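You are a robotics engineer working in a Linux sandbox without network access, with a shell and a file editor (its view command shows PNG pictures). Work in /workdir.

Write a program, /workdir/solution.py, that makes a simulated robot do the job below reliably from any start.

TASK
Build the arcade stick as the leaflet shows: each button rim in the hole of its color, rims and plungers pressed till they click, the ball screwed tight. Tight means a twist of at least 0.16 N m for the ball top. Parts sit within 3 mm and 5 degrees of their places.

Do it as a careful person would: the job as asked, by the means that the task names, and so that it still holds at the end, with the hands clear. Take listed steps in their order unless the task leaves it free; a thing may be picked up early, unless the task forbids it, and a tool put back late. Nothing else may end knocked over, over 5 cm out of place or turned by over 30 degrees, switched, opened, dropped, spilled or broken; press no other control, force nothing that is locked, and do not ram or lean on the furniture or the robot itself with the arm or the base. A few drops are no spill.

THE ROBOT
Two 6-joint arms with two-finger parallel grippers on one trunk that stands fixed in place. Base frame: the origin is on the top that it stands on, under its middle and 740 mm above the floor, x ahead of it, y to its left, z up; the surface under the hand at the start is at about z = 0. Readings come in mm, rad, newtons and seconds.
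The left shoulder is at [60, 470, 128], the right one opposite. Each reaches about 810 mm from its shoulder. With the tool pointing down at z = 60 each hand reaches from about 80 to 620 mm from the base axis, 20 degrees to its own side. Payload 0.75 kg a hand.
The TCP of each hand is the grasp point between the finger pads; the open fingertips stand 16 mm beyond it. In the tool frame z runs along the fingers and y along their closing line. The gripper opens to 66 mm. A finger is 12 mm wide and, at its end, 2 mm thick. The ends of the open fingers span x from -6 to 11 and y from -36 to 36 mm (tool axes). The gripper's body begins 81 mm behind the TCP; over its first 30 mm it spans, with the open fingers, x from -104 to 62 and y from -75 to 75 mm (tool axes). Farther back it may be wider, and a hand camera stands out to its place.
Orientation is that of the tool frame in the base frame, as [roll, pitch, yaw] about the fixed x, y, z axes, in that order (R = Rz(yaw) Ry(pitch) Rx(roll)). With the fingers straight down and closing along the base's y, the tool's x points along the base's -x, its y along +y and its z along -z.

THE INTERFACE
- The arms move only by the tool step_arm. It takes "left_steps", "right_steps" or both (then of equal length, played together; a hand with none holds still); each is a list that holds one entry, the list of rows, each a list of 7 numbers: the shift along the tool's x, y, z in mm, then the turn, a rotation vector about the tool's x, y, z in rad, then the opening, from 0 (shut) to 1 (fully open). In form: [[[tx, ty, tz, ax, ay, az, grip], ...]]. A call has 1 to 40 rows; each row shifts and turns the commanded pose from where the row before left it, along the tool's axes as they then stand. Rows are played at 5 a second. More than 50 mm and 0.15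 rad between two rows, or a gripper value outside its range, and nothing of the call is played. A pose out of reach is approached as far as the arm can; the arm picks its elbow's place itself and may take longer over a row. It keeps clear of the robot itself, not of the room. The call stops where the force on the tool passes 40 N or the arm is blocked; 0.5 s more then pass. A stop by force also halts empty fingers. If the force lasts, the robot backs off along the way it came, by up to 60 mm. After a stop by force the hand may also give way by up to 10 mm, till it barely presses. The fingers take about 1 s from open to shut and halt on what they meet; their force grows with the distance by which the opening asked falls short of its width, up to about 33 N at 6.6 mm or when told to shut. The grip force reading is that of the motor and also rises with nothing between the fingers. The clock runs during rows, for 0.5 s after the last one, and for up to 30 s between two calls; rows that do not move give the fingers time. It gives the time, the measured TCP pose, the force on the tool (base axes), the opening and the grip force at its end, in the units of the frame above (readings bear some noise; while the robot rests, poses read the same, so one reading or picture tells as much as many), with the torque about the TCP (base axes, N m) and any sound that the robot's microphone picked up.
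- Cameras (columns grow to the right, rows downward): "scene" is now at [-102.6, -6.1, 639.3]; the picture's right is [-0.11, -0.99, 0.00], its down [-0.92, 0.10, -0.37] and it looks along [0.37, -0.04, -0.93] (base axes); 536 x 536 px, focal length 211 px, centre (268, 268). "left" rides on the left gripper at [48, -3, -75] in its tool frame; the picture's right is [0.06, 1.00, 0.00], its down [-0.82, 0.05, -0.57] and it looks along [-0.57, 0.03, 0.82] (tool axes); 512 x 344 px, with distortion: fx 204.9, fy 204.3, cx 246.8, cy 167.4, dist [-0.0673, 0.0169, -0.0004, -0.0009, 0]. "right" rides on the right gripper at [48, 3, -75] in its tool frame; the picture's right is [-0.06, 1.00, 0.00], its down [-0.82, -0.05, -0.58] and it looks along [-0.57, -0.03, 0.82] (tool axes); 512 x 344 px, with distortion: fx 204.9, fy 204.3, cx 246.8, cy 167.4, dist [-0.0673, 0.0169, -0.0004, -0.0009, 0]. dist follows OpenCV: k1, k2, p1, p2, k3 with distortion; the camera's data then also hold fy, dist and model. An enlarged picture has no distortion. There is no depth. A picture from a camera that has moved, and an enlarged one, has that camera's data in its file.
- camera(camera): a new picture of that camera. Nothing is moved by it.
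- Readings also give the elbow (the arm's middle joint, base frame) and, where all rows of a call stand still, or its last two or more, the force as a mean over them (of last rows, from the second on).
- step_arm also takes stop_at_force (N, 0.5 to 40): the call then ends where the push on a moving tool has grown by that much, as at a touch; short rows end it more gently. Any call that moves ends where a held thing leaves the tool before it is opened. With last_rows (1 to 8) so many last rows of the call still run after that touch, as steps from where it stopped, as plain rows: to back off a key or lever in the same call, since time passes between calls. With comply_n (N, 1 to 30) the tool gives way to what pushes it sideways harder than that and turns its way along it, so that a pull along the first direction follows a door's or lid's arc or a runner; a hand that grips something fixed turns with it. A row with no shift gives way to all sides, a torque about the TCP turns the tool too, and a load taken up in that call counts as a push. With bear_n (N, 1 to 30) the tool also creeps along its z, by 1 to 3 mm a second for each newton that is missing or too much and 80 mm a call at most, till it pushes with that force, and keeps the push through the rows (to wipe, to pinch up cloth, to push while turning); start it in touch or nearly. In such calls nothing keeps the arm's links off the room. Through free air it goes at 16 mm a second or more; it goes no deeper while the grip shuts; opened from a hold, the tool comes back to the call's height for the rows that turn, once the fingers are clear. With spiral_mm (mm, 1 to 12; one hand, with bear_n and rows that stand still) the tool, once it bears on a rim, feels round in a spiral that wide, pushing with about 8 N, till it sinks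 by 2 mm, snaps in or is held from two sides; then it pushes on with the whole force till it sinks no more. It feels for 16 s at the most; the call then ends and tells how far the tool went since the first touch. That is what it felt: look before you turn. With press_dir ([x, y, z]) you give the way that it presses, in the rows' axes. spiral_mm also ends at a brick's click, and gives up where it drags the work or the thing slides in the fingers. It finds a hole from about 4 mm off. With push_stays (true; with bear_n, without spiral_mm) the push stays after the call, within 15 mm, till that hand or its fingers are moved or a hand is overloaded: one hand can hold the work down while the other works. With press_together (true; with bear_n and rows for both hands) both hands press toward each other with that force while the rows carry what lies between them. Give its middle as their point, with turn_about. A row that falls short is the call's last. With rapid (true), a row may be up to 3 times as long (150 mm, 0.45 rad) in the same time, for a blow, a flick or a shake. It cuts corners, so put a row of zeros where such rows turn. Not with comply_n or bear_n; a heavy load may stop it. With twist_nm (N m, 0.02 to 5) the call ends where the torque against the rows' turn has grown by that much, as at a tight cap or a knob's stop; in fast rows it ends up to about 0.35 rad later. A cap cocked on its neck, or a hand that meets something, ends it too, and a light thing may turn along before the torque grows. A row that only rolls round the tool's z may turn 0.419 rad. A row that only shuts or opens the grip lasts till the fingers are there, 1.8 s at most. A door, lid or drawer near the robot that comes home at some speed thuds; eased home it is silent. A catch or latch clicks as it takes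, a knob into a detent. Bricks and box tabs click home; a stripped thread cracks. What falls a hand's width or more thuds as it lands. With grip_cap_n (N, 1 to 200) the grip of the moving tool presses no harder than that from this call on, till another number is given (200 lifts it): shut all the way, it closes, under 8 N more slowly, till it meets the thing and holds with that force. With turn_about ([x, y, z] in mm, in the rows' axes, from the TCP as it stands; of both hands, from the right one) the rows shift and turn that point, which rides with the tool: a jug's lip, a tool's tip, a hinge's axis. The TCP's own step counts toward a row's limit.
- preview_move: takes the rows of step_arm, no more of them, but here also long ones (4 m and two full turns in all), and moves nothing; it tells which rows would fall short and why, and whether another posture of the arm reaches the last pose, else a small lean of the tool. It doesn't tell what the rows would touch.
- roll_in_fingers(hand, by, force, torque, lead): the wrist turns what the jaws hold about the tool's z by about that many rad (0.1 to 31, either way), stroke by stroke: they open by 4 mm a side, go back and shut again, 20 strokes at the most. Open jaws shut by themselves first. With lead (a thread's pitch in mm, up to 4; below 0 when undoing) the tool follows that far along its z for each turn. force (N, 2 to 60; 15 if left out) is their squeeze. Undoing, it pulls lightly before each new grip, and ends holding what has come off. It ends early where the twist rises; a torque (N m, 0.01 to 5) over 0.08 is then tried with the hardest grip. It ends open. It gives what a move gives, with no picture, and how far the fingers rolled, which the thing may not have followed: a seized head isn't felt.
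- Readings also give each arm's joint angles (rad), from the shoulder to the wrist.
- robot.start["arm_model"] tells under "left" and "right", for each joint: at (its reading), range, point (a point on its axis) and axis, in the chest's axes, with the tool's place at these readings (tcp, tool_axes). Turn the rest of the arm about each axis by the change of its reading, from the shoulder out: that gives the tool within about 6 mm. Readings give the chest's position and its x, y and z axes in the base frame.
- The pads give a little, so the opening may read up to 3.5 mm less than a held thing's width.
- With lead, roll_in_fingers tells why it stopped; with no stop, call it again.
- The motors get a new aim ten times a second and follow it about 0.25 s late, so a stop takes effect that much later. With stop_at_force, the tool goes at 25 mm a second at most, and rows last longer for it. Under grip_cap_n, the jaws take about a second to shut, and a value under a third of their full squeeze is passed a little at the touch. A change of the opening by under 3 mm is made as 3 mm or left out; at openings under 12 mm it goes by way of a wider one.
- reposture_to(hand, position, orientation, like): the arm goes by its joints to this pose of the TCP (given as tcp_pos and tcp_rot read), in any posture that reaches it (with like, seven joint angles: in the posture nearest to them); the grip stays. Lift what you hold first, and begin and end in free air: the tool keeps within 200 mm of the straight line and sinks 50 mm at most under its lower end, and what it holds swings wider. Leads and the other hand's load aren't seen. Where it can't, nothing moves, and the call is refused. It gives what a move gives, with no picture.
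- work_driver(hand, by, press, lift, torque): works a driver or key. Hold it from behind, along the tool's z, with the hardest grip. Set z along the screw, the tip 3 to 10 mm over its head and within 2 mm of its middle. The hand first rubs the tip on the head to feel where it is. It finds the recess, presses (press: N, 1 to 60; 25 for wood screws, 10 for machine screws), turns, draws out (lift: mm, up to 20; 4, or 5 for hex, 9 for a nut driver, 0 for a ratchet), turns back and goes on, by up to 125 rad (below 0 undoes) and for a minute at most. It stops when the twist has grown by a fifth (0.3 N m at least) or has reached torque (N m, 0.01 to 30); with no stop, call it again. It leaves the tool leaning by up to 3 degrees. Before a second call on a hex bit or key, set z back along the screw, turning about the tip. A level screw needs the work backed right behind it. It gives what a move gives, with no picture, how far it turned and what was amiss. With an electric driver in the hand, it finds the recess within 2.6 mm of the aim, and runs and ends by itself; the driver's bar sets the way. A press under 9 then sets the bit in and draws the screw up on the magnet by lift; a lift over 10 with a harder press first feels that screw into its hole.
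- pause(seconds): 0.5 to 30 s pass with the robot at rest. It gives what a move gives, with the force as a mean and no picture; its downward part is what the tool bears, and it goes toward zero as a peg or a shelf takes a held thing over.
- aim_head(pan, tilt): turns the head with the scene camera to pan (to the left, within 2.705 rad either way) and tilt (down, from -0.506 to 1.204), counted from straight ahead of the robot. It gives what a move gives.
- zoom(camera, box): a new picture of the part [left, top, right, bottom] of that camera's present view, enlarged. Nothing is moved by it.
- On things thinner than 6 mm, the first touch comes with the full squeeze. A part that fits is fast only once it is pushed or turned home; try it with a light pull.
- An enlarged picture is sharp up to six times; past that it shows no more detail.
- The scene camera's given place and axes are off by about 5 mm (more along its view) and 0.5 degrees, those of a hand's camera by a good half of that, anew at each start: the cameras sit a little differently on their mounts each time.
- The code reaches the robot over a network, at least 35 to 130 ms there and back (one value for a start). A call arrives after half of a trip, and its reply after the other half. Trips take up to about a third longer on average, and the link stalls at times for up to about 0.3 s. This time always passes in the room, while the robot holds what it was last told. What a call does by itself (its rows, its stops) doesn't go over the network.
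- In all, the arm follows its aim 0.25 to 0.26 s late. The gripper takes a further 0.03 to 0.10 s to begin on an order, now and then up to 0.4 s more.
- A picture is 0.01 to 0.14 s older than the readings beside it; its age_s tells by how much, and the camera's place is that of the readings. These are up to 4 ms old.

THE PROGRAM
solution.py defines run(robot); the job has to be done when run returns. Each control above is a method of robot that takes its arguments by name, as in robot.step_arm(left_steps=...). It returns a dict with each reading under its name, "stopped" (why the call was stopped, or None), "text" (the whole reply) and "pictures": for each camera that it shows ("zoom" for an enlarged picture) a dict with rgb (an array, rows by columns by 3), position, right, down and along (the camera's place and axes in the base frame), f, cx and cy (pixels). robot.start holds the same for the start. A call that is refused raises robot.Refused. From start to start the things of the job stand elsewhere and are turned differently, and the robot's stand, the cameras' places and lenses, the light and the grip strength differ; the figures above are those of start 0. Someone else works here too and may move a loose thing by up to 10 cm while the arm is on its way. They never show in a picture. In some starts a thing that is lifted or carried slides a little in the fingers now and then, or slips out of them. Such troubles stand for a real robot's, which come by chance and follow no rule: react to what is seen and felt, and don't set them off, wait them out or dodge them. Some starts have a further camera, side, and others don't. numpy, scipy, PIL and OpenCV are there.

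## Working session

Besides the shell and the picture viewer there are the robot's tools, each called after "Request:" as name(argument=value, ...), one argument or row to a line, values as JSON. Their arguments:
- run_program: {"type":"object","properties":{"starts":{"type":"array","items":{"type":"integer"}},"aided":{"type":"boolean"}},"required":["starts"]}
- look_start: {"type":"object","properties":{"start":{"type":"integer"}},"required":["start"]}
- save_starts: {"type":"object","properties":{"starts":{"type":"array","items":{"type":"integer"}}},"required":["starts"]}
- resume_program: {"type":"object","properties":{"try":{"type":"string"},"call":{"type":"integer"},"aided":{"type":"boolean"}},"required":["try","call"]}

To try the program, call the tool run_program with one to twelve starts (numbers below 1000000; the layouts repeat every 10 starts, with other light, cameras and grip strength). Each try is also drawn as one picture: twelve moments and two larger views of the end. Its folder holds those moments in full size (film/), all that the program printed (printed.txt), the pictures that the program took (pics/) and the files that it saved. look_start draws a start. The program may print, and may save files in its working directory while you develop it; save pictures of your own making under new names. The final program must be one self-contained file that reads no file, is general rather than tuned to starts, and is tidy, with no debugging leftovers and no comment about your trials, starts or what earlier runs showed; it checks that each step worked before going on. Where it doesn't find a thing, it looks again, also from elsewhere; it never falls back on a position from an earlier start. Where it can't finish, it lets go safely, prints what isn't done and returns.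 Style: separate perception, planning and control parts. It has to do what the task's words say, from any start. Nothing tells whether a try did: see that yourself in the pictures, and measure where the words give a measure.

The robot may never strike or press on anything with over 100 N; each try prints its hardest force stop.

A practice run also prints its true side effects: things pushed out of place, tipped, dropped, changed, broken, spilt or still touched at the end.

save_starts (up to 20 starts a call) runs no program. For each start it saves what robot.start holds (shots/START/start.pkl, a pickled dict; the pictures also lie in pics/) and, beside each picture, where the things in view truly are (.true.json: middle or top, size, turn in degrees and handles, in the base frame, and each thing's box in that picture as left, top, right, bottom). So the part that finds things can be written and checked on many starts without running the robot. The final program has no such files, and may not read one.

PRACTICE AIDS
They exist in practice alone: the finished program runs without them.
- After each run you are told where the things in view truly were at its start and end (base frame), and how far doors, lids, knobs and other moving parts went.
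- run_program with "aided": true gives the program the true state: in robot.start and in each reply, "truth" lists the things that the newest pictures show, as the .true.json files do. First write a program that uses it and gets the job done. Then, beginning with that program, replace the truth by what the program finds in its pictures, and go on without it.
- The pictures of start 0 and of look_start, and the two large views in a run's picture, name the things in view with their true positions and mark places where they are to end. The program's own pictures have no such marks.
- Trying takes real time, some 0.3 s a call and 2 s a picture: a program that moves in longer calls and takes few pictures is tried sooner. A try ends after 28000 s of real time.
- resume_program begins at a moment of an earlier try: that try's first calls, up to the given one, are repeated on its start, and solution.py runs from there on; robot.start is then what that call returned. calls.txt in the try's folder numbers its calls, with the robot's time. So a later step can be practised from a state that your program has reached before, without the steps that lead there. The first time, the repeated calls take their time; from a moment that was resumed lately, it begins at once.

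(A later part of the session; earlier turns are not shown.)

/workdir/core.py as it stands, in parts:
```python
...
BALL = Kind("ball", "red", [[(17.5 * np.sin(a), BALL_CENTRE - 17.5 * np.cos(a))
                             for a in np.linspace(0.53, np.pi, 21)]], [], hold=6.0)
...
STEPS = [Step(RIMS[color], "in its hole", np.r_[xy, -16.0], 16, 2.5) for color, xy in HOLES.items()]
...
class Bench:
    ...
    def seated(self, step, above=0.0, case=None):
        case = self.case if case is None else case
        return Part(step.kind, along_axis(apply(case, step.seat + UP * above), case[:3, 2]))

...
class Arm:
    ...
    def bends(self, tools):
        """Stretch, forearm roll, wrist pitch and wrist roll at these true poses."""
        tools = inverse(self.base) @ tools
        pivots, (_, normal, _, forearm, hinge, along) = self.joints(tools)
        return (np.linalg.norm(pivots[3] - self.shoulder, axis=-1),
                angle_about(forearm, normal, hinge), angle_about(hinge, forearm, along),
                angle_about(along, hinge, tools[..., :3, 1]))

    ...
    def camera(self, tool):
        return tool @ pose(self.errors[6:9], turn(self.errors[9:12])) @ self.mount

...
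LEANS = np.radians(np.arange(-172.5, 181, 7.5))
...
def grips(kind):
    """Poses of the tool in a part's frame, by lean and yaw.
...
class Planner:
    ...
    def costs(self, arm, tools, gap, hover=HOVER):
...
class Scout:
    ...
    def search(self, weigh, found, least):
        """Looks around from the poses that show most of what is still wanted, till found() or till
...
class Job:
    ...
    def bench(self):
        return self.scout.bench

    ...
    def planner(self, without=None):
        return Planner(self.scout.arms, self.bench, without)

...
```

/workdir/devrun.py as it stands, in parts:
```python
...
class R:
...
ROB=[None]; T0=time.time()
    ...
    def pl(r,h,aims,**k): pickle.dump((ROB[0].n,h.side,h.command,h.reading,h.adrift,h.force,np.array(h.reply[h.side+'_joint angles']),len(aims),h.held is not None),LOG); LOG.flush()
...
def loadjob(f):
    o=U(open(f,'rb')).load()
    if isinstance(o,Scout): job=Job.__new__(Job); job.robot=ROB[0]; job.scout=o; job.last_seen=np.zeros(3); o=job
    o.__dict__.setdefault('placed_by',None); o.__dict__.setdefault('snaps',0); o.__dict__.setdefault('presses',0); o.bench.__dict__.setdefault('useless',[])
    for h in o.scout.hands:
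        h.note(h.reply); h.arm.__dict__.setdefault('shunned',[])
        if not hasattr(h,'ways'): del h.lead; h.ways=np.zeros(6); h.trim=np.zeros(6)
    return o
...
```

View /workdir/runs/037_start123/film.png

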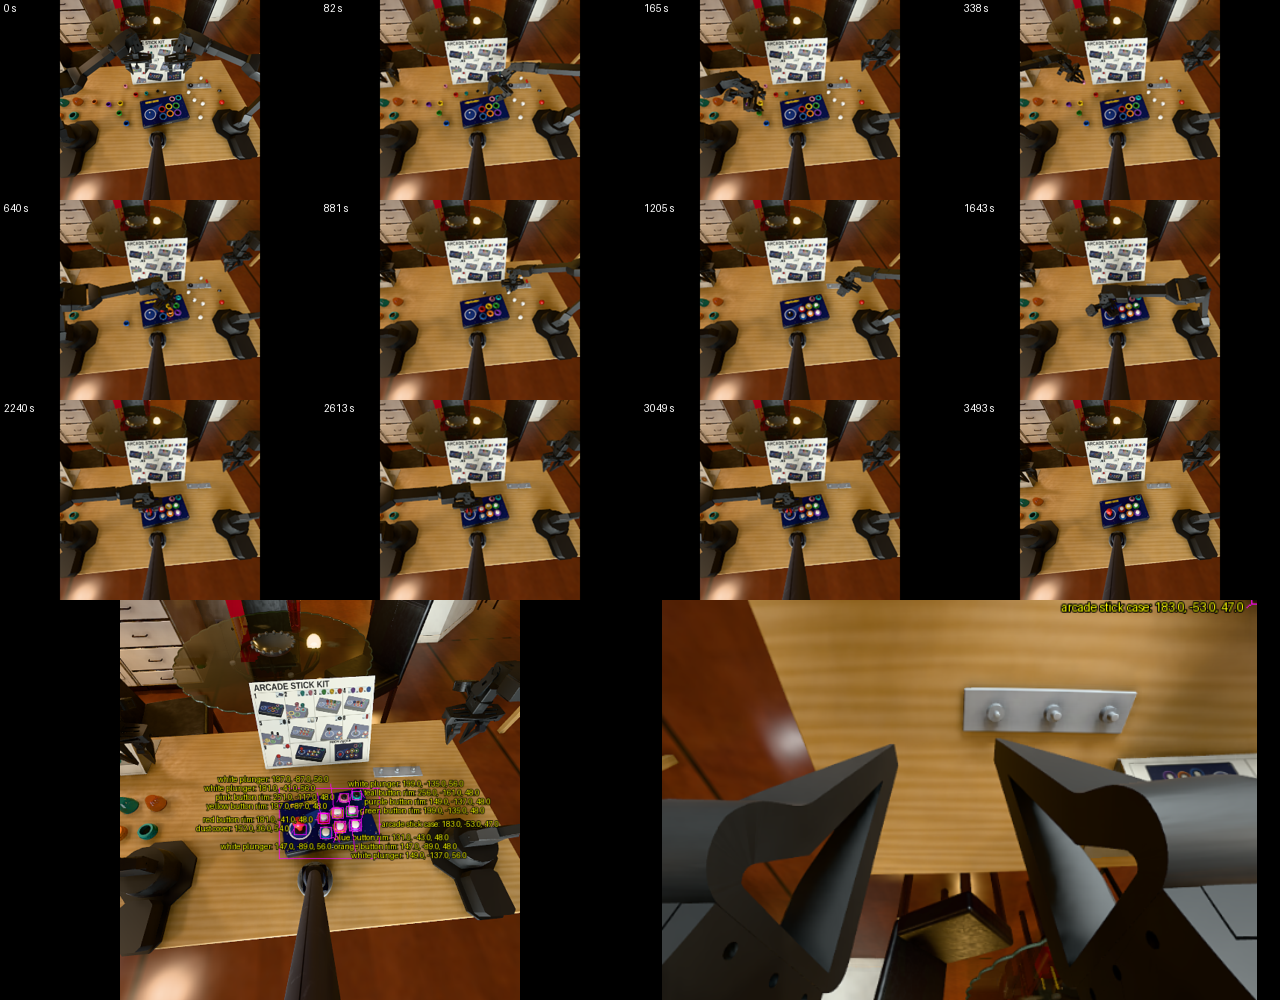

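```bash
cd /workdir && python3 - <<'EOF'
import glob,re,cv2,numpy as np
fs=sorted(glob.glob('runs/037_start123/pics/*_zoom.png'),key=lambda f:int(re.search(r'(\d+)_zoom',f).group(1)))
ns=[int(re.search(r'(\d+)_zoom',f).group(1)) for f in fs]
calls=[l.split() for l in open('runs/037_start123/calls.txt')]
z=[(int(c[0]),float(c[1])) for c in calls if c[3] in('zoom',)]
print(len(fs),len(z))
idx=[k for k in range(len(z)) if z[k][0]>1195]
print([z[k][0] for k in idx])
sel=idx[:10]+idx[10:-6:max(1,(len(idx)-16)//14)][:14]+idx[-6:]
ims=[]
for k in sel:
    im=cv2.resize(cv2.imread(fs[k]),(300,202)); cv2.putText(im,f'{z[k][0]} {z[k][1]:.0f}s',(5,20),0,0.6,(255,255,255),2); ims.append(im)
while len(ims)%5: ims.append(0*ims[0])
cv2.imwrite('a.png',np.vstack([np.hstack(ims[i:i+5]) for i in range(0,len(ims),5)]))
EOF
```

```text
396 396
[1201, 1202, 1205, 1206, 1219, 1230, 1241, 1252, 1263, 1274, 1285, 1296, 1307, 1318, 1329, 1340, 1351, 1362, 1373, 1384, 1395, 1406, 1417, 1428, 1439, 1450, 1461, 1472, 1483, 1494, 1505, 1516, 1527, 1544, 1555, 1566, 1577, 1588, 1599, 1610, 1621, 1632, 1643, 1654, 1665, 1676, 1687, 1698, 1709, 1720, 1731, 1742, 1753, 1764, 1775, 1786, 1797, 1808, 1819, 1830, 1841, 1852, 1863, 1874, 1885, 1896, 1907, 1918, 1929, 1940, 1951, 1962, 1973, 1984, 1995, 2006, 2017, 2028, 2039, 2050, 2061, 2072, 2083, 2094, 2105, 2116, 2127, 2138, 2149, 2160, 2171, 2182, 2193, 2204, 2215, 2226, 2237, 2248, 2259, 2270, 2281, 2292, 2303, 2314, 2325, 2336, 2347, 2358, 2369, 2384, 2395, 2406, 2417, 2428, 2439, 2450, 2461, 2472, 2483, 2494, 2505, 2516, 2527, 2538, 2549, 2560, 2571, 2582, 2593, 2604, 2615, 2626, 2637, 2648, 2659, 2670, 2681, 2692, 2703, 2714, 2725, 2736, 2747, 2758, 2769, 2780, 2791, 2802, 2813, 2824, 2835, 2846, 2857, 2868, 2879, 2890, 2901, 2912, 2923, 2934, 2945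, 2956, 2967, 2978, 2989, 3000, 3011, 3022, 3033, 3044, 3055, 3066, 3077, 3088, 3099, 3110, 3121, 3132, 3143, 3154, 3165, 3176, 3187, 3198, 3209, 3224, 3235, 3246, 3257, 3268, 3279, 3290, 3301, 3312, 3323, 3338, 3349, 3360, 3371, 3386, 3397, 3408, 3419, 3430, 3441, 3452, 3463, 3474, 3485, 3496, 3507, 3518, 3529, 3540, 3551]
```

View /workdir/a.png

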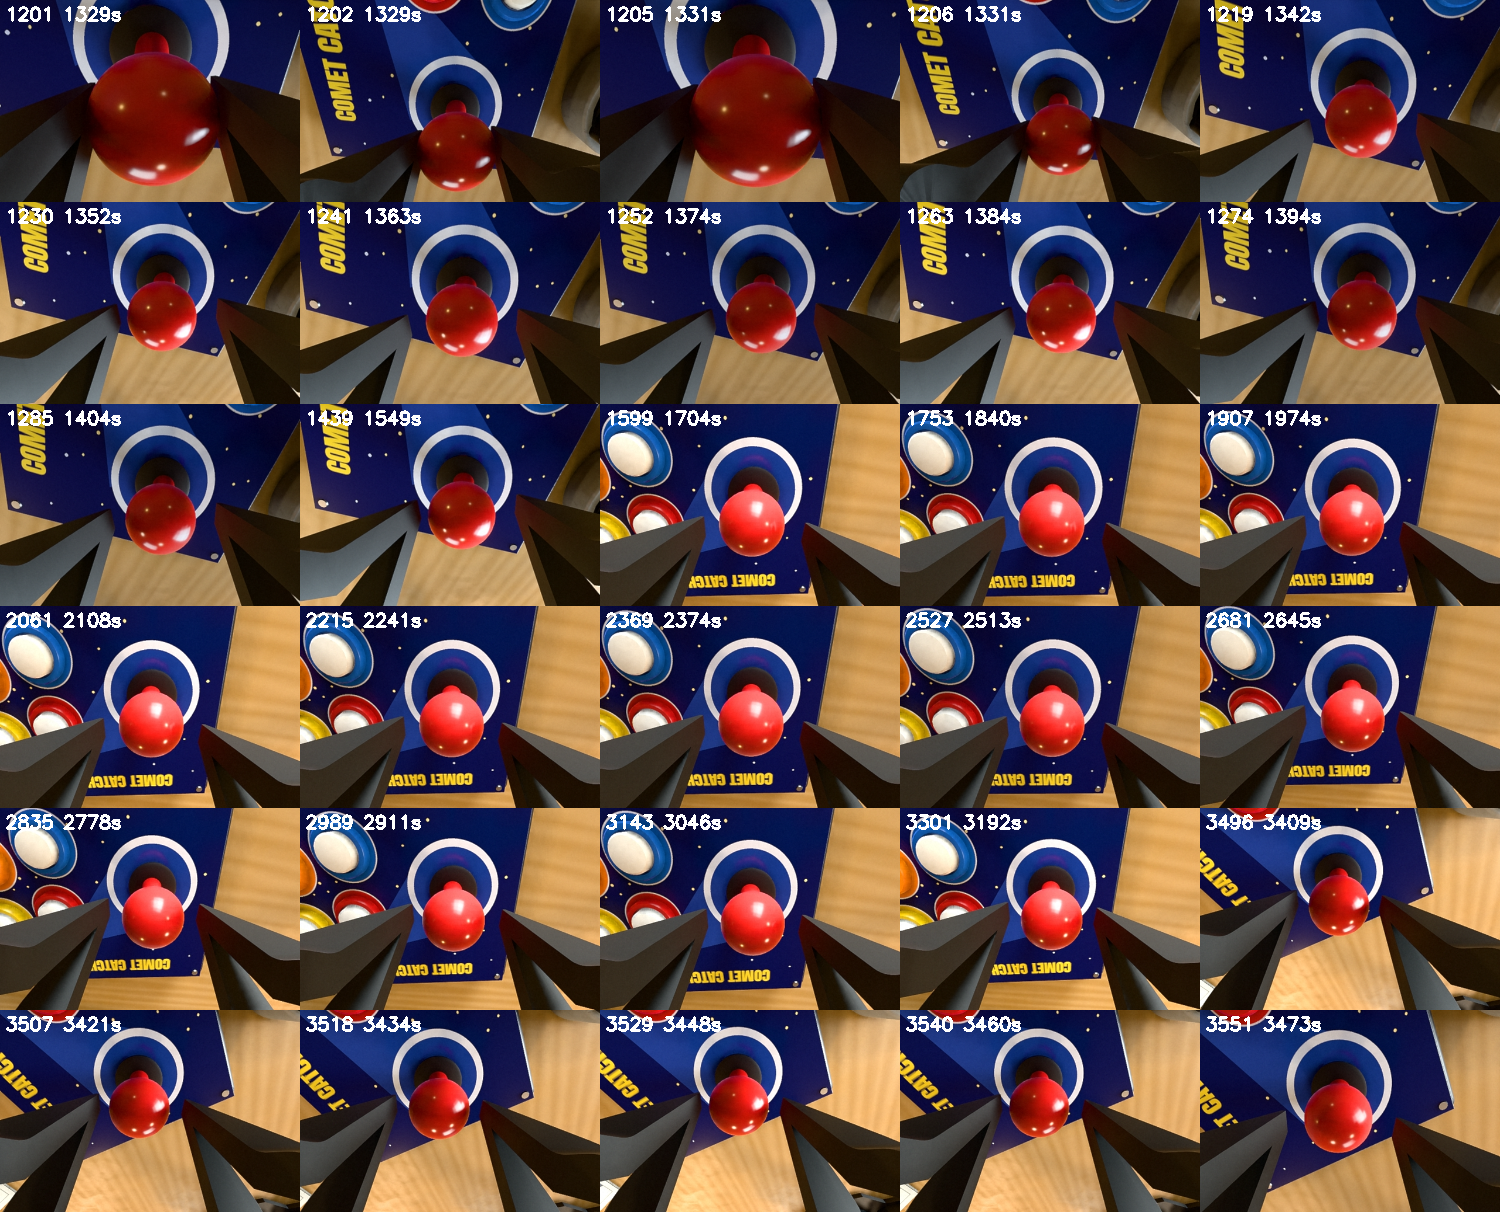

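```bash
cd /workdir && cat > seq.py <<'EOF'
import sys,re,glob
d=glob.glob(f'runs/{sys.argv[1]}*')[0]
calls=[l.split() for l in open(d+'/calls.txt')]
s=''.join({'step_arm':'s','zoom':'Z','preview_move':'p','reposture_to':'R','camera':'C'}[c[3]] for c in calls)
a,b=(int(x) for x in sys.argv[2:4]) if len(sys.argv)>2 else (0,len(s))
for m in re.finditer(r'p+[^p]*',s):
    if a<=m.start()<b: print(f'{m.start()+1}:'+re.sub(r's{3,}',lambda k:f's{len(k.group())}',m.group()),end=' ')
print()
EOF
cat > zz.py <<'EOF'
import sys,glob,re,cv2,numpy as np
ims=[]
for arg in sys.argv[1:]:
    r,a,b=arg.split(':'); d=glob.glob(f'runs/{r}*')[0]
    fs=sorted(glob.glob(d+'/pics/*_zoom.png'),key=lambda f:int(re.search(r'(\d+)_zoom',f).group(1)))
    z=[(int(c[0]),float(c[1])) for c in (l.split() for l in open(d+'/calls.txt')) if c[3]=='zoom']
    for f,(n,t) in zip(fs,z):
        if int(a)<=n<=int(b):
            im=cv2.resize(cv2.imread(f),(375,253)); cv2.putText(im,f'{d[-3:]} {n} {t:.0f}s',(5,20),0,0.6,(255,255,255),2); ims.append(im)
while len(ims)%4: ims.append(0*ims[0])
cv2.imwrite('a.png',np.vstack([np.hstack(ims[i:i+4]) for i in range(0,len(ims),4)]))
EOF
python3 seq.py 037_start124 350 560; python3 seq.py 037_start126 540 800; python3 seq.py 037_start128 600 860; python3 seq.py 037_start132 980 1130
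```

```text
353:ps 355:pppssZs7 368:pssZZssZZs11 388:pssZs11 403:pppssZs7 416:pssZZssZZs8 433:pssZs10 447:ppps3Zs10 464:pssZZs 470:pppssZs7 483:ps3ZZssZZs11ZZssZZs10ZZssZZs10 536:pssZs13 553:ppps3Zs7 
557:pssZs13 574:pppssZs7 587:pssZZssZZs11 607:pssZs15 626:ps 628:pppssZs7 641:psZs12 656:ps 658:pppssZs7 671:ps3ZZssZZs14 695:pssZs12 711:ps 713:pppssZs5R 725:pssZZs 731:pppssZs7 744:pssZZssZZs8 761:ps 763:pssZs13 780:pppssZs7 793:pssZZssZZs9 
612:pssZs12 628:ps 630:pppssZs7 643:pssZZssZZs14 666:pss 669:pssZs11 684:ps 686:pppssZs7 699:pssZZssZZs11ZZssZZs10ZZssZZs10ZZs4 757:psZs11 771:pppssZs7 784:pssZZssZZs11 804:pssZs13 821:pss 824:pppssZs7 837:pssZZssZZs11 857:pssZs10 
983:pssZZssZZs9 1001:pssZs11 1016:pppssZs10 1032:pssZZZs 1039:pppssZs7 1052:pssZZssZZs15Zs 1078:pppssZs7 1091:pssZZssZZs14Zs 1116:pppssZs7 1129:psZs12 
```

```bash
cd /workdir && python3 zz.py 037_start124:447:482 037_start126:713:740 037_start132:1016:1046 037_start128:699:770; sed -n 450,464p runs/037_start124/calls.txt | tr '\n' ';'; echo; sed -n 1019,1032p runs/037_start132/calls.txt| tr '\n' ';'; echo; sed -n 713,726p runs/037_start126/calls.txt| tr '\n' ';'; echo; sed -n 1518,1545p runs/037_start123/calls.txt| tr '\n' ';'
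```

```text
450 604.2 s step_arm;451 606.9 s step_arm;452 607.9 s step_arm;453 608.0 s zoom;454 610.8 s step_arm;455 611.8 s step_arm;456 612.8 s step_arm;457 613.6 s step_arm;458 614.4 s step_arm;459 616.2 s step_arm;460 617.2 s step_arm;461 618.0 s step_arm;462 620.0 s step_arm;463 621.0 s step_arm;464 622.3 s preview_move;
1019 1157.2 s step_arm;1020 1158.3 s step_arm;1021 1158.4 s zoom;1022 1159.5 s step_arm;1023 1160.5 s step_arm;1024 1161.4 s step_arm;1025 1162.2 s step_arm;1026 1163.0 s step_arm;1027 1164.4 s step_arm;1028 1165.3 s step_arm;1029 1166.3 s step_arm;1030 1167.2 s step_arm;1031 1169.1 s step_arm;1032 1170.5 s preview_move;
713 836.6 s preview_move;714 836.9 s preview_move;715 837.2 s preview_move;716 842.7 s step_arm;717 843.6 s step_arm;718 843.7 s zoom;719 845.6 s step_arm;720 846.6 s step_arm;721 847.6 s step_arm;722 848.6 s step_arm;723 850.6 s step_arm;724 852.5 s reposture_to;725 852.8 s preview_move;726 854.8 s step_arm;
1518 1624.6 s step_arm;1519 1625.4 s step_arm;1520 1626.2 s step_arm;1521 1627.3 s step_arm;1522 1628.9 s step_arm;1523 1629.7 s step_arm;1524 1630.8 s step_arm;1525 1631.8 s step_arm;1526 1633.2 s step_arm;1527 1633.3 s zoom;1528 1634.4 s step_arm;1529 1635.5 s step_arm;1530 1636.5 s step_arm;1531 1637.3 s step_arm;1532 1638.5 s step_arm;1533 1639.4 s step_arm;1534 1640.4 s step_arm;1535 1641.2 s step_arm;1536 1642.2 s step_arm;1537 1642.9 s step_arm;1538 1644.9 s step_arm;1539 1645.2 s preview_move;1540 1650.6 s step_arm;1541 1650.8 s preview_move;1542 1655.0 s step_arm;1543 1656.6 s step_arm;1544 1656.7 s zoom;1545 1657.8 s step_arm;
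```

View /workdir/a.png

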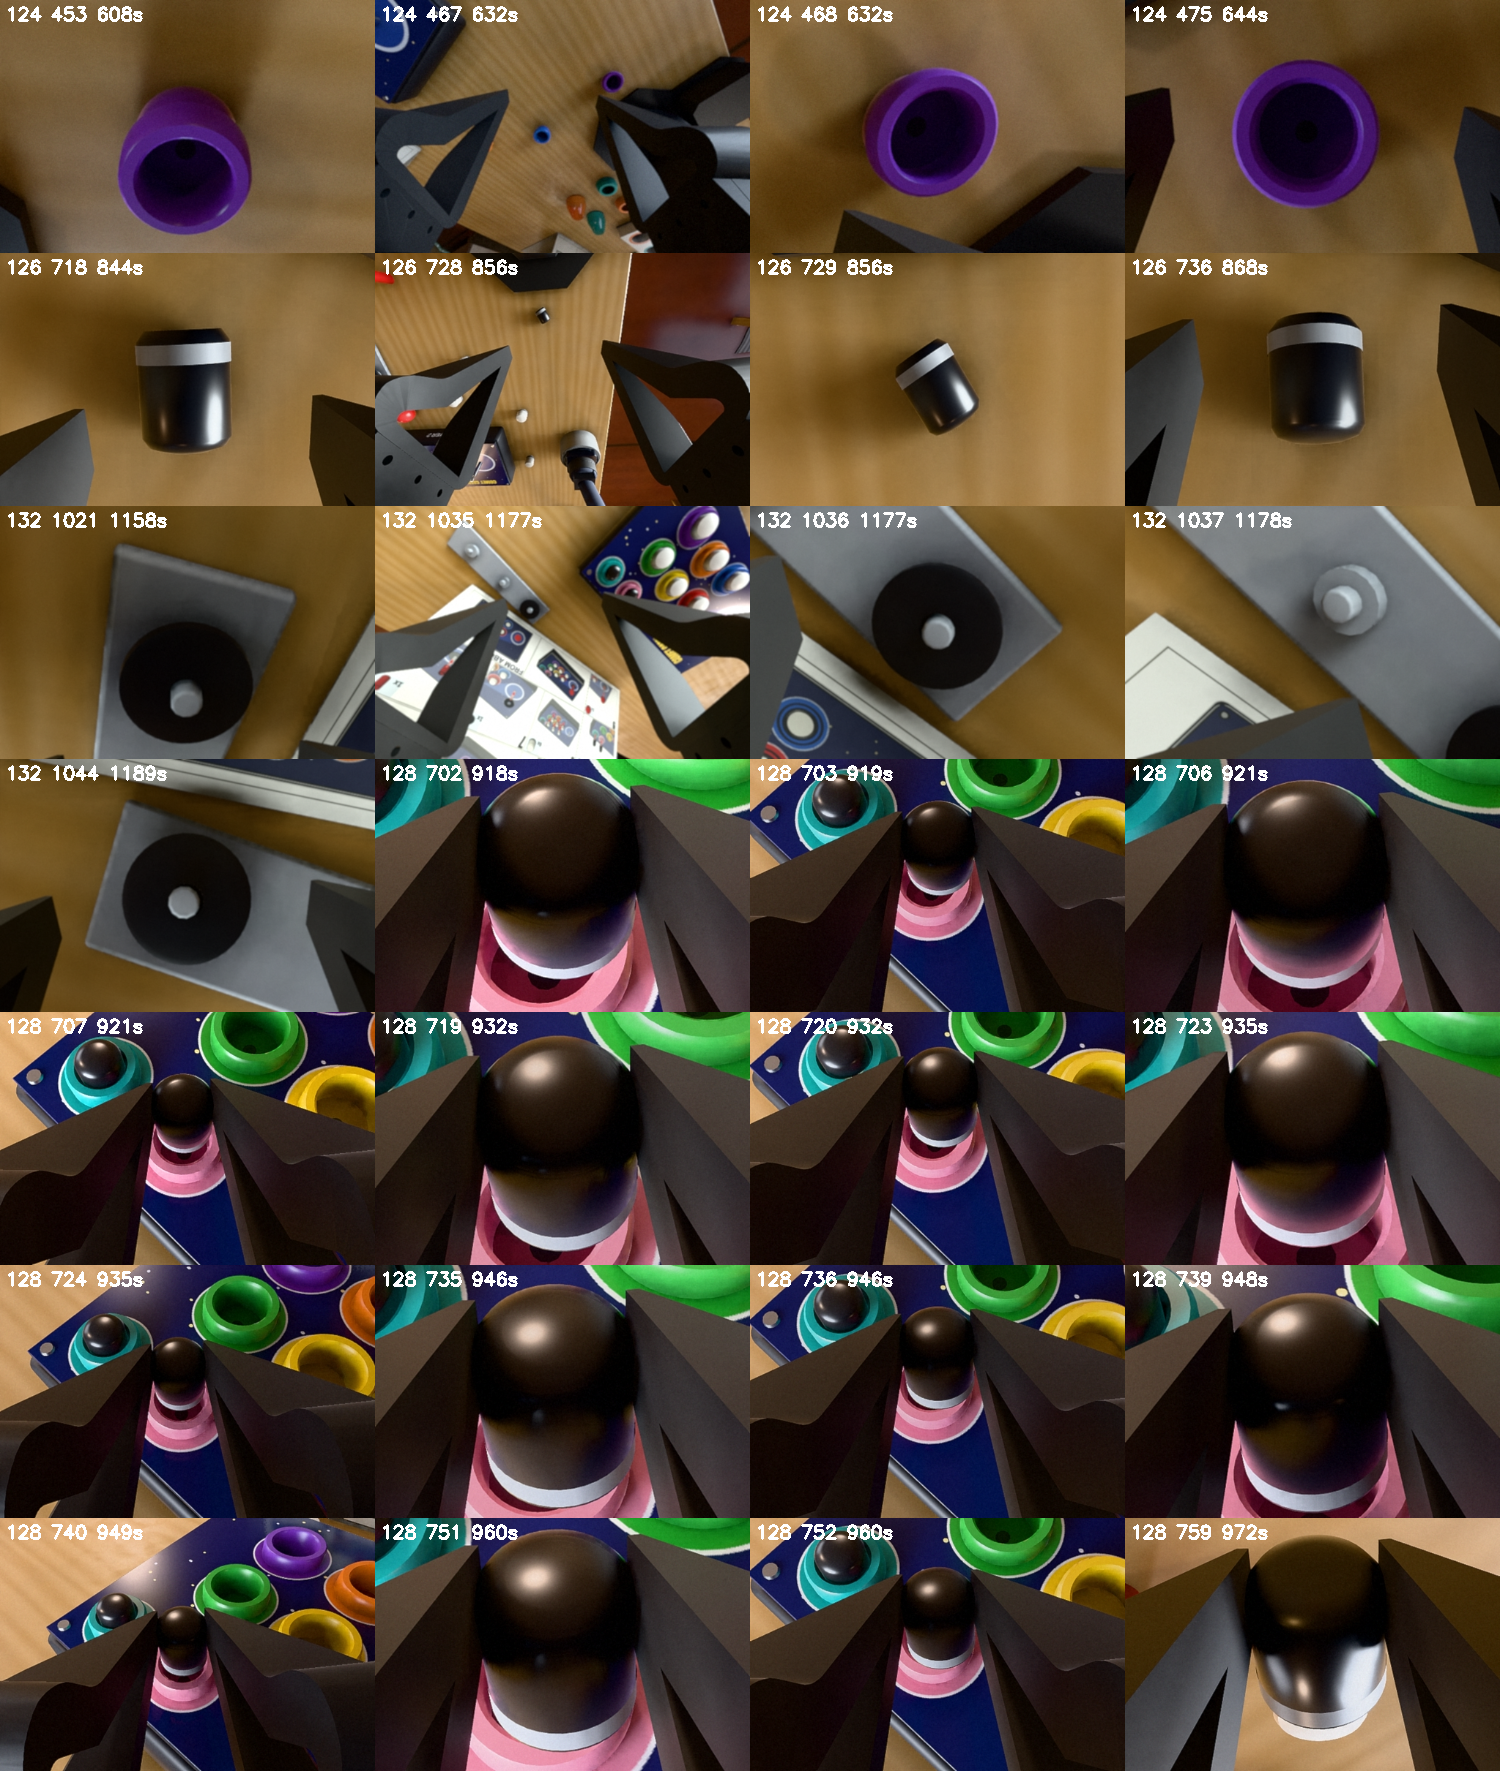

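```bash
cd /workdir && cat > solution.py <<'EOF'
def run(robot):
    print(robot.start['text'][:900])
    for k in range(2):
        r=robot.pause(seconds=0.5); print({k:v for k,v in r.items() if 'grip' in k})
    robot.camera(camera='left'); robot.camera(camera='right')
EOF
cat > t_r4.py <<'EOF'
from devrun import *
import core,glob
class Fake: start=None; Refused=Exception
ROB[0]=Fake()
for d in sorted(glob.glob('runs/030*')+glob.glob('runs/029*')):
    f=sorted(glob.glob(d+'/st/*.pkl'),key=lambda f:int(f.split('/')[-1][:-4]))[-1]
    job=loadjob(f); pl=job.planner(); ball=job.bench.seated(STEPS[-1],STEPS[-1].drop)
    tools=ball.frame@grips(BALL)[LEANS==0][0]
    print(d,ball.middle)
    for arm in job.scout.arms:
        c=pl.costs(arm,tools,47,20); w=arm.bends(tools)[3]; o=np.argsort(w)
        print('   ',' '.join('%.1f:%s'%(w[k],'X' if c[k]>=1000 else '%.0f'%c[k]) for k in o))
EOF
python3 t_r4.py | head -36
```

```text
runs/029_start103 [151.3 -28.7 107.6]
    -3.0:X -2.7:X -2.5:X -2.2:X -1.9:7 -1.7:X -1.4:X -1.2:X -0.9:X -0.6:7 -0.4:X -0.1:X 0.2:X 0.4:X 0.7:X 0.9:X 1.2:X 1.5:X 1.7:X 2.0:X 2.3:X 2.5:X 2.8:X 3.0:X
    -3.1:X -2.8:X -2.6:X -2.3:X -2.1:X -1.8:X -1.5:X -1.3:X -1.0:X -0.8:X -0.5:X -0.2:X 0.0:X 0.3:X 0.6:X 0.8:6 1.1:X 1.3:X 1.6:X 1.9:X 2.1:6 2.4:X 2.7:X 2.9:X
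runs/029_start104 [239.9  46.2 107.6]
    -3.0:X -2.8:2 -2.5:0 -2.2:0 -2.0:0 -1.7:0 -1.4:0 -1.2:0 -0.9:0 -0.7:0 -0.4:0 -0.1:0 0.1:0 0.4:0 0.7:0 0.9:0 1.2:0 1.4:0 1.7:0 2.0:0 2.2:0 2.5:0 2.7:2 3.0:X
    -3.0:X -2.7:2 -2.4:2 -2.2:2 -1.9:2 -1.7:2 -1.4:2 -1.1:2 -0.9:2 -0.6:2 -0.3:2 -0.1:2 0.2:2 0.4:2 0.7:2 1.0:2 1.2:2 1.5:2 1.8:2 2.0:2 2.3:2 2.5:2 2.8:2 3.1:X
runs/029_start105 [324.8 129.2 107.6]
    -3.0:X -2.8:2 -2.5:0 -2.2:0 -2.0:0 -1.7:0 -1.4:0 -1.2:0 -0.9:0 -0.7:0 -0.4:0 -0.1:0 0.1:0 0.4:0 0.6:0 0.9:0 1.2:0 1.4:0 1.7:0 2.0:0 2.2:0 2.5:0 2.7:2 3.0:X
    -3.0:X -2.8:X -2.5:X -2.3:X -2.0:X -1.7:X -1.5:X -1.2:X -0.9:X -0.7:X -0.4:X -0.2:X 0.1:X 0.4:X 0.6:X 0.9:X 1.1:X 1.4:X 1.7:X 1.9:X 2.2:X 2.5:X 2.7:X 3.0:X
runs/029_start106 [242.4  -5.8 107.6]
    -3.0:X -2.7:3 -2.5:2 -2.2:2 -2.0:2 -1.7:2 -1.4:2 -1.2:2 -0.9:2 -0.6:2 -0.4:2 -0.1:2 0.1:2 0.4:2 0.7:2 0.9:2 1.2:2 1.4:2 1.7:2 2.0:2 2.2:2 2.5:2 2.8:3 3.0:X
    -3.0:X -2.7:3 -2.5:2 -2.2:2 -1.9:2 -1.7:2 -1.4:2 -1.2:2 -0.9:2 -0.6:2 -0.4:2 -0.1:2 0.1:2 0.4:2 0.7:2 0.9:2 1.2:2 1.5:2 1.7:2 2.0:2 2.2:2 2.5:2 2.8:3 3.0:X
runs/029_start107 [275.7  89.6 107.6]
    -2.9:X -2.6:1 -2.4:0 -2.1:0 -1.9:0 -1.6:0 -1.3:0 -1.1:0 -0.8:0 -0.5:0 -0.3:0 -0.0:0 0.2:0 0.5:0 0.8:0 1.0:0 1.3:0 1.5:0 1.8:0 2.1:0 2.3:0 2.6:0 2.9:X 3.1:X
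    -3.0:X -2.7:X -2.5:X -2.2:X -1.9:X -1.7:X -1.4:X -1.2:X -0.9:X -0.6:X -0.4:X -0.1:X 0.1:X 0.4:X 0.7:X 0.9:X 1.2:X 1.5:X 1.7:X 2.0:X 2.2:X 2.5:X 2.8:X 3.0:X
runs/029_start108 [ 328.9 -100.5  107.6]
    -3.0:X -2.7:X -2.4:X -2.2:X -1.9:X -1.6:X -1.4:X -1.1:X -0.9:X -0.6:X -0.3:X -0.1:X 0.2:X 0.4:X 0.7:X 1.0:X 1.2:X 1.5:X 1.8:X 2.0:X 2.3:X 2.5:X 2.8:X 3.1:X
    -3.0:X -2.7:1 -2.4:0 -2.2:0 -1.9:0 -1.7:0 -1.4:0 -1.1:0 -0.9:0 -0.6:0 -0.3:0 -0.1:0 0.2:0 0.4:0 0.7:0 1.0:0 1.2:0 1.5:0 1.7:0 2.0:0 2.3:0 2.5:0 2.8:2 3.1:X
runs/029_start109 [277.  103.  107.6]
    -3.1:X -2.8:3 -2.6:0 -2.3:0 -2.1:0 -1.8:0 -1.5:0 -1.3:0 -1.0:0 -0.8:0 -0.5:0 -0.2:0 0.0:0 0.3:0 0.6:0 0.8:0 1.1:0 1.3:0 1.6:0 1.9:0 2.1:0 2.4:0 2.6:1 2.9:X
    -3.0:X -2.7:X -2.4:X -2.2:X -1.9:X -1.7:X -1.4:X -1.1:X -0.9:X -0.6:X -0.3:X -0.1:X 0.2:X 0.4:X 0.7:X 1.0:X 1.2:X 1.5:X 1.7:X 2.0:X 2.3:X 2.5:X 2.8:X 3.1:X
runs/029_start110 [186.5  33.  107.6]
    -3.1:X -2.9:X -2.6:0 -2.3:0 -2.1:0 -1.8:0 -1.6:0 -1.3:0 -1.0:0 -0.8:0 -0.5:0 -0.2:0 0.0:0 0.3:0 0.5:0 0.8:0 1.1:1 1.3:5 1.6:5 1.9:5 2.1:5 2.4:0 2.6:1 2.9:X
    -3.1:X -2.9:X -2.6:2 -2.3:6 -2.1:6 -1.8:6 -1.6:6 -1.3:1 -1.0:1 -0.8:1 -0.5:1 -0.2:1 0.0:1 0.3:1 0.5:1 0.8:1 1.1:1 1.3:1 1.6:1 1.8:1 2.1:1 2.4:1 2.6:1 2.9:X
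runs/029_start111 [342.8 104.7 107.6]
    -3.0:X -2.8:2 -2.5:0 -2.2:0 -2.0:0 -1.7:0 -1.4:0 -1.2:0 -0.9:0 -0.7:0 -0.4:0 -0.1:0 0.1:0 0.4:0 0.7:0 0.9:0 1.2:0 1.4:0 1.7:0 2.0:0 2.2:0 2.5:0 2.7:2 3.0:X
    -3.0:X -2.8:X -2.5:X -2.3:X -2.0:X -1.7:X -1.5:X -1.2:X -1.0:X -0.7:X -0.4:X -0.2:X 0.1:X 0.4:X 0.6:X 0.9:X 1.1:X 1.4:X 1.7:X 1.9:X 2.2:X 2.4:X 2.7:X 3.0:X
runs/029_start112 [283.6 102.6 107.6]
    -2.9:X -2.6:1 -2.4:0 -2.1:0 -1.8:0 -1.6:0 -1.3:0 -1.1:0 -0.8:0 -0.5:0 -0.3:0 -0.0:0 0.3:0 0.5:0 0.8:0 1.0:0 1.3:0 1.6:0 1.8:0 2.1:0 2.3:0 2.6:0 2.9:X 3.1:X
    -3.0:X -2.7:X -2.4:X -2.2:X -1.9:X -1.7:X -1.4:X -1.1:X -0.9:X -0.6:X -0.3:X -0.1:X 0.2:X 0.4:X 0.7:X 1.0:X 1.2:X 1.5:X 1.8:X 2.0:X 2.3:X 2.5:X 2.8:X 3.1:X
runs/030_start113 [142.   36.4 107.6]
    -3.0:X -2.7:X -2.4:6 -2.2:6 -1.9:X -1.6:6 -1.4:X -1.1:6 -0.9:6 -0.6:X -0.3:6 -0.1:6 0.2:6 0.5:X 0.7:X 1.0:X 1.2:X 1.5:X 1.8:X 2.0:X 2.3:6 2.5:X 2.8:8 3.1:X
    -3.1:X -2.8:X -2.6:X -2.3:X -2.0:X -1.8:X -1.5:X -1.2:7 -1.0:X -0.7:7 -0.5:7 -0.2:7 0.1:X 0.3:7 0.6:7 0.8:X 1.1:7 1.4:X 1.6:7 1.9:7 2.2:X 2.4:7 2.7:7 2.9:X
runs/030_start114 [239.3  39.9 107.6]
    -3.0:X -2.8:3 -2.5:1 -2.2:1 -2.0:1 -1.7:1 -1.4:1 -1.2:1 -0.9:1 -0.7:1 -0.4:1 -0.1:1 0.1:1 0.4:1 0.7:1 0.9:1 1.2:1 1.4:1 1.7:1 2.0:1 2.2:1 2.5:1 2.7:3 3.0:X
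    -3.0:X -2.7:3 -2.4:3 -2.2:3 -1.9:3 -1.7:3 -1.4:3 -1.1:3 -0.9:3 -0.6:3 -0.3:3 -0.1:3 0.2:3 0.4:3 0.7:3 1.0:3 1.2:3 1.5:3 1.8:3 2.0:3 2.3:3 2.5:3 2.8:3 3.1:X
```

Request:
resume_program(
  try="037_start132",
  call=1027,
)

```text
start 132: the program ran to its end; ended at 1167 s after 4 calls; force stops 0; side effects: none; picture: runs/038_start132/film.png
truly, at the start (base frame, mm): arcade stick case middle [286.0, 12.0, 47.0], turned -92.0 degrees; dust cover middle [459.0, -138.0, 15.0], turned -93.0 degrees; shaft sleeve middle [166.0, -385.0, 14.0], turned -162.0 degrees; red button rim middle [373.0, 288.0, 12.0], turned 66.0 degrees; yellow button rim middle [407.0, 209.0, 12.0], turned -19.0 degrees; green button rim middle [375.0, 467.0, 12.0], turned 33.0 degrees; blue button rim middle [307.0, 270.0, 12.0], turned 63.0 degrees; orange button rim middle [435.0, 44.0, 12.0], turned 56.0 degrees; purple button rim middle [148.0, 284.0, 12.0], turned -35.0 degrees; pink button rim middle [248.0, 231.0, 12.0], turned 70.0 degrees; teal button rim middle [432.0, 143.0, 12.0], turned -161.0 degrees; white plunger middle [142.0, 38.0, 11.0], turned 139.0 degrees; white plunger middle [306.0, -279.0, 11.0], turned 179.0 degrees; white plunger middle [359.0, -454.0, 11.0], turned 9.0 degrees; white plunger middle [524.0, -304.0, 11.0], turned -149.0 degrees; white plunger middle [85.0, -155.0, 11.0], turned -38.0 degrees
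truly, at the end (base frame, mm): arcade stick case middle [286.0, 12.0, 47.0], turned -92.0 degrees; dust cover middle [474.0, -155.0, 15.0], turned -129.0 degrees; shaft sleeve middle [166.0, -385.0, 14.0], turned -162.0 degrees; red button rim middle [286.0, 24.0, 48.0], turned 143.0 degrees; yellow button rim middle [294.0, -24.0, 48.0], turned -78.0 degrees; green button rim middle [289.0, -72.0, 48.0], turned 124.0 degrees; blue button rim middle [236.0, 30.0, 48.0], turned 33.0 degrees; orange button rim middle [244.0, -18.0, 48.0], turned 21.0 degrees; purple button rim middle [239.0, -66.0, 48.0], turned 103.0 degrees; pink button rim middle [343.0, -62.0, 48.0], turned 11.0 degrees; teal button rim middle [341.0, -106.0, 48.0], turned -157.0 degrees; white plunger middle [286.0, 24.0, 56.0], turned 148.0 degrees; white plunger middle [294.0, -24.0, 56.0], turned 107.0 degrees; white plunger middle [239.0, -66.0, 56.0], turned 73.0 degrees; white plunger middle [236.0, 30.0, 56.0], turned -101.0 degrees; white plunger middle [244.0, -18.0, 56.0], turned -53.0 degrees
time: 1164.4
left_tcp_pos: [357.2, 471.9, 197.9]
left_tcp_rot: [3.126, 0.007, 3.121]
left_ft_force: [0.2, 0.6, -0.1]
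left_mean force: [-0.07, 0.09, 0.13]
left_ft_torque: [0.0, 0.01, 0.03]
left_gripper_width: 0.0
left_grip_force: 25.3
left_joint angles: [0.005, -0.202, 0.0, 1.895, -0.016, 1.442, -0.016]
left_elbow: [57.8, 470.0, 434.0]
right_tcp_pos: [458.0, -130.6, 32.4]
right_tcp_rot: [3.098, 0.337, 1.744]
right_ft_force: [8.5, 10.5, 2.3]
right_mean force: [5.29, 5.77, 1.46]
right_ft_torque: [-0.31, 0.19, -0.09]
right_gripper_width: 0.0
right_grip_force: 25.6
right_joint angles: [0.817, 0.822, 0.0, 0.977, -0.293, 1.517, 2.25]
right_elbow: [238.2, -280.0, 289.1]
right joints allow a turn about the tool's z of: [0.698, -5.236]
chest position: [0.2, 0.1, 127.8]
chest axes: [[1.0, 0.0, 0.0], [0.0, 1.0, 0.0], [0.0, 0.0, 1.0]]
head pan, tilt: [0.021, 1.093]
{'left_gripper_width': 0.0, 'left_grip_force': 25.2, 'right_gripper_width': 0.0, 'right_grip_force': 25.6}
{'left_gripper_width': 0.0, 'left_grip_force': 25.8, 'right_gripper_width': 0.0, 'right_grip_force': 25.9}
```

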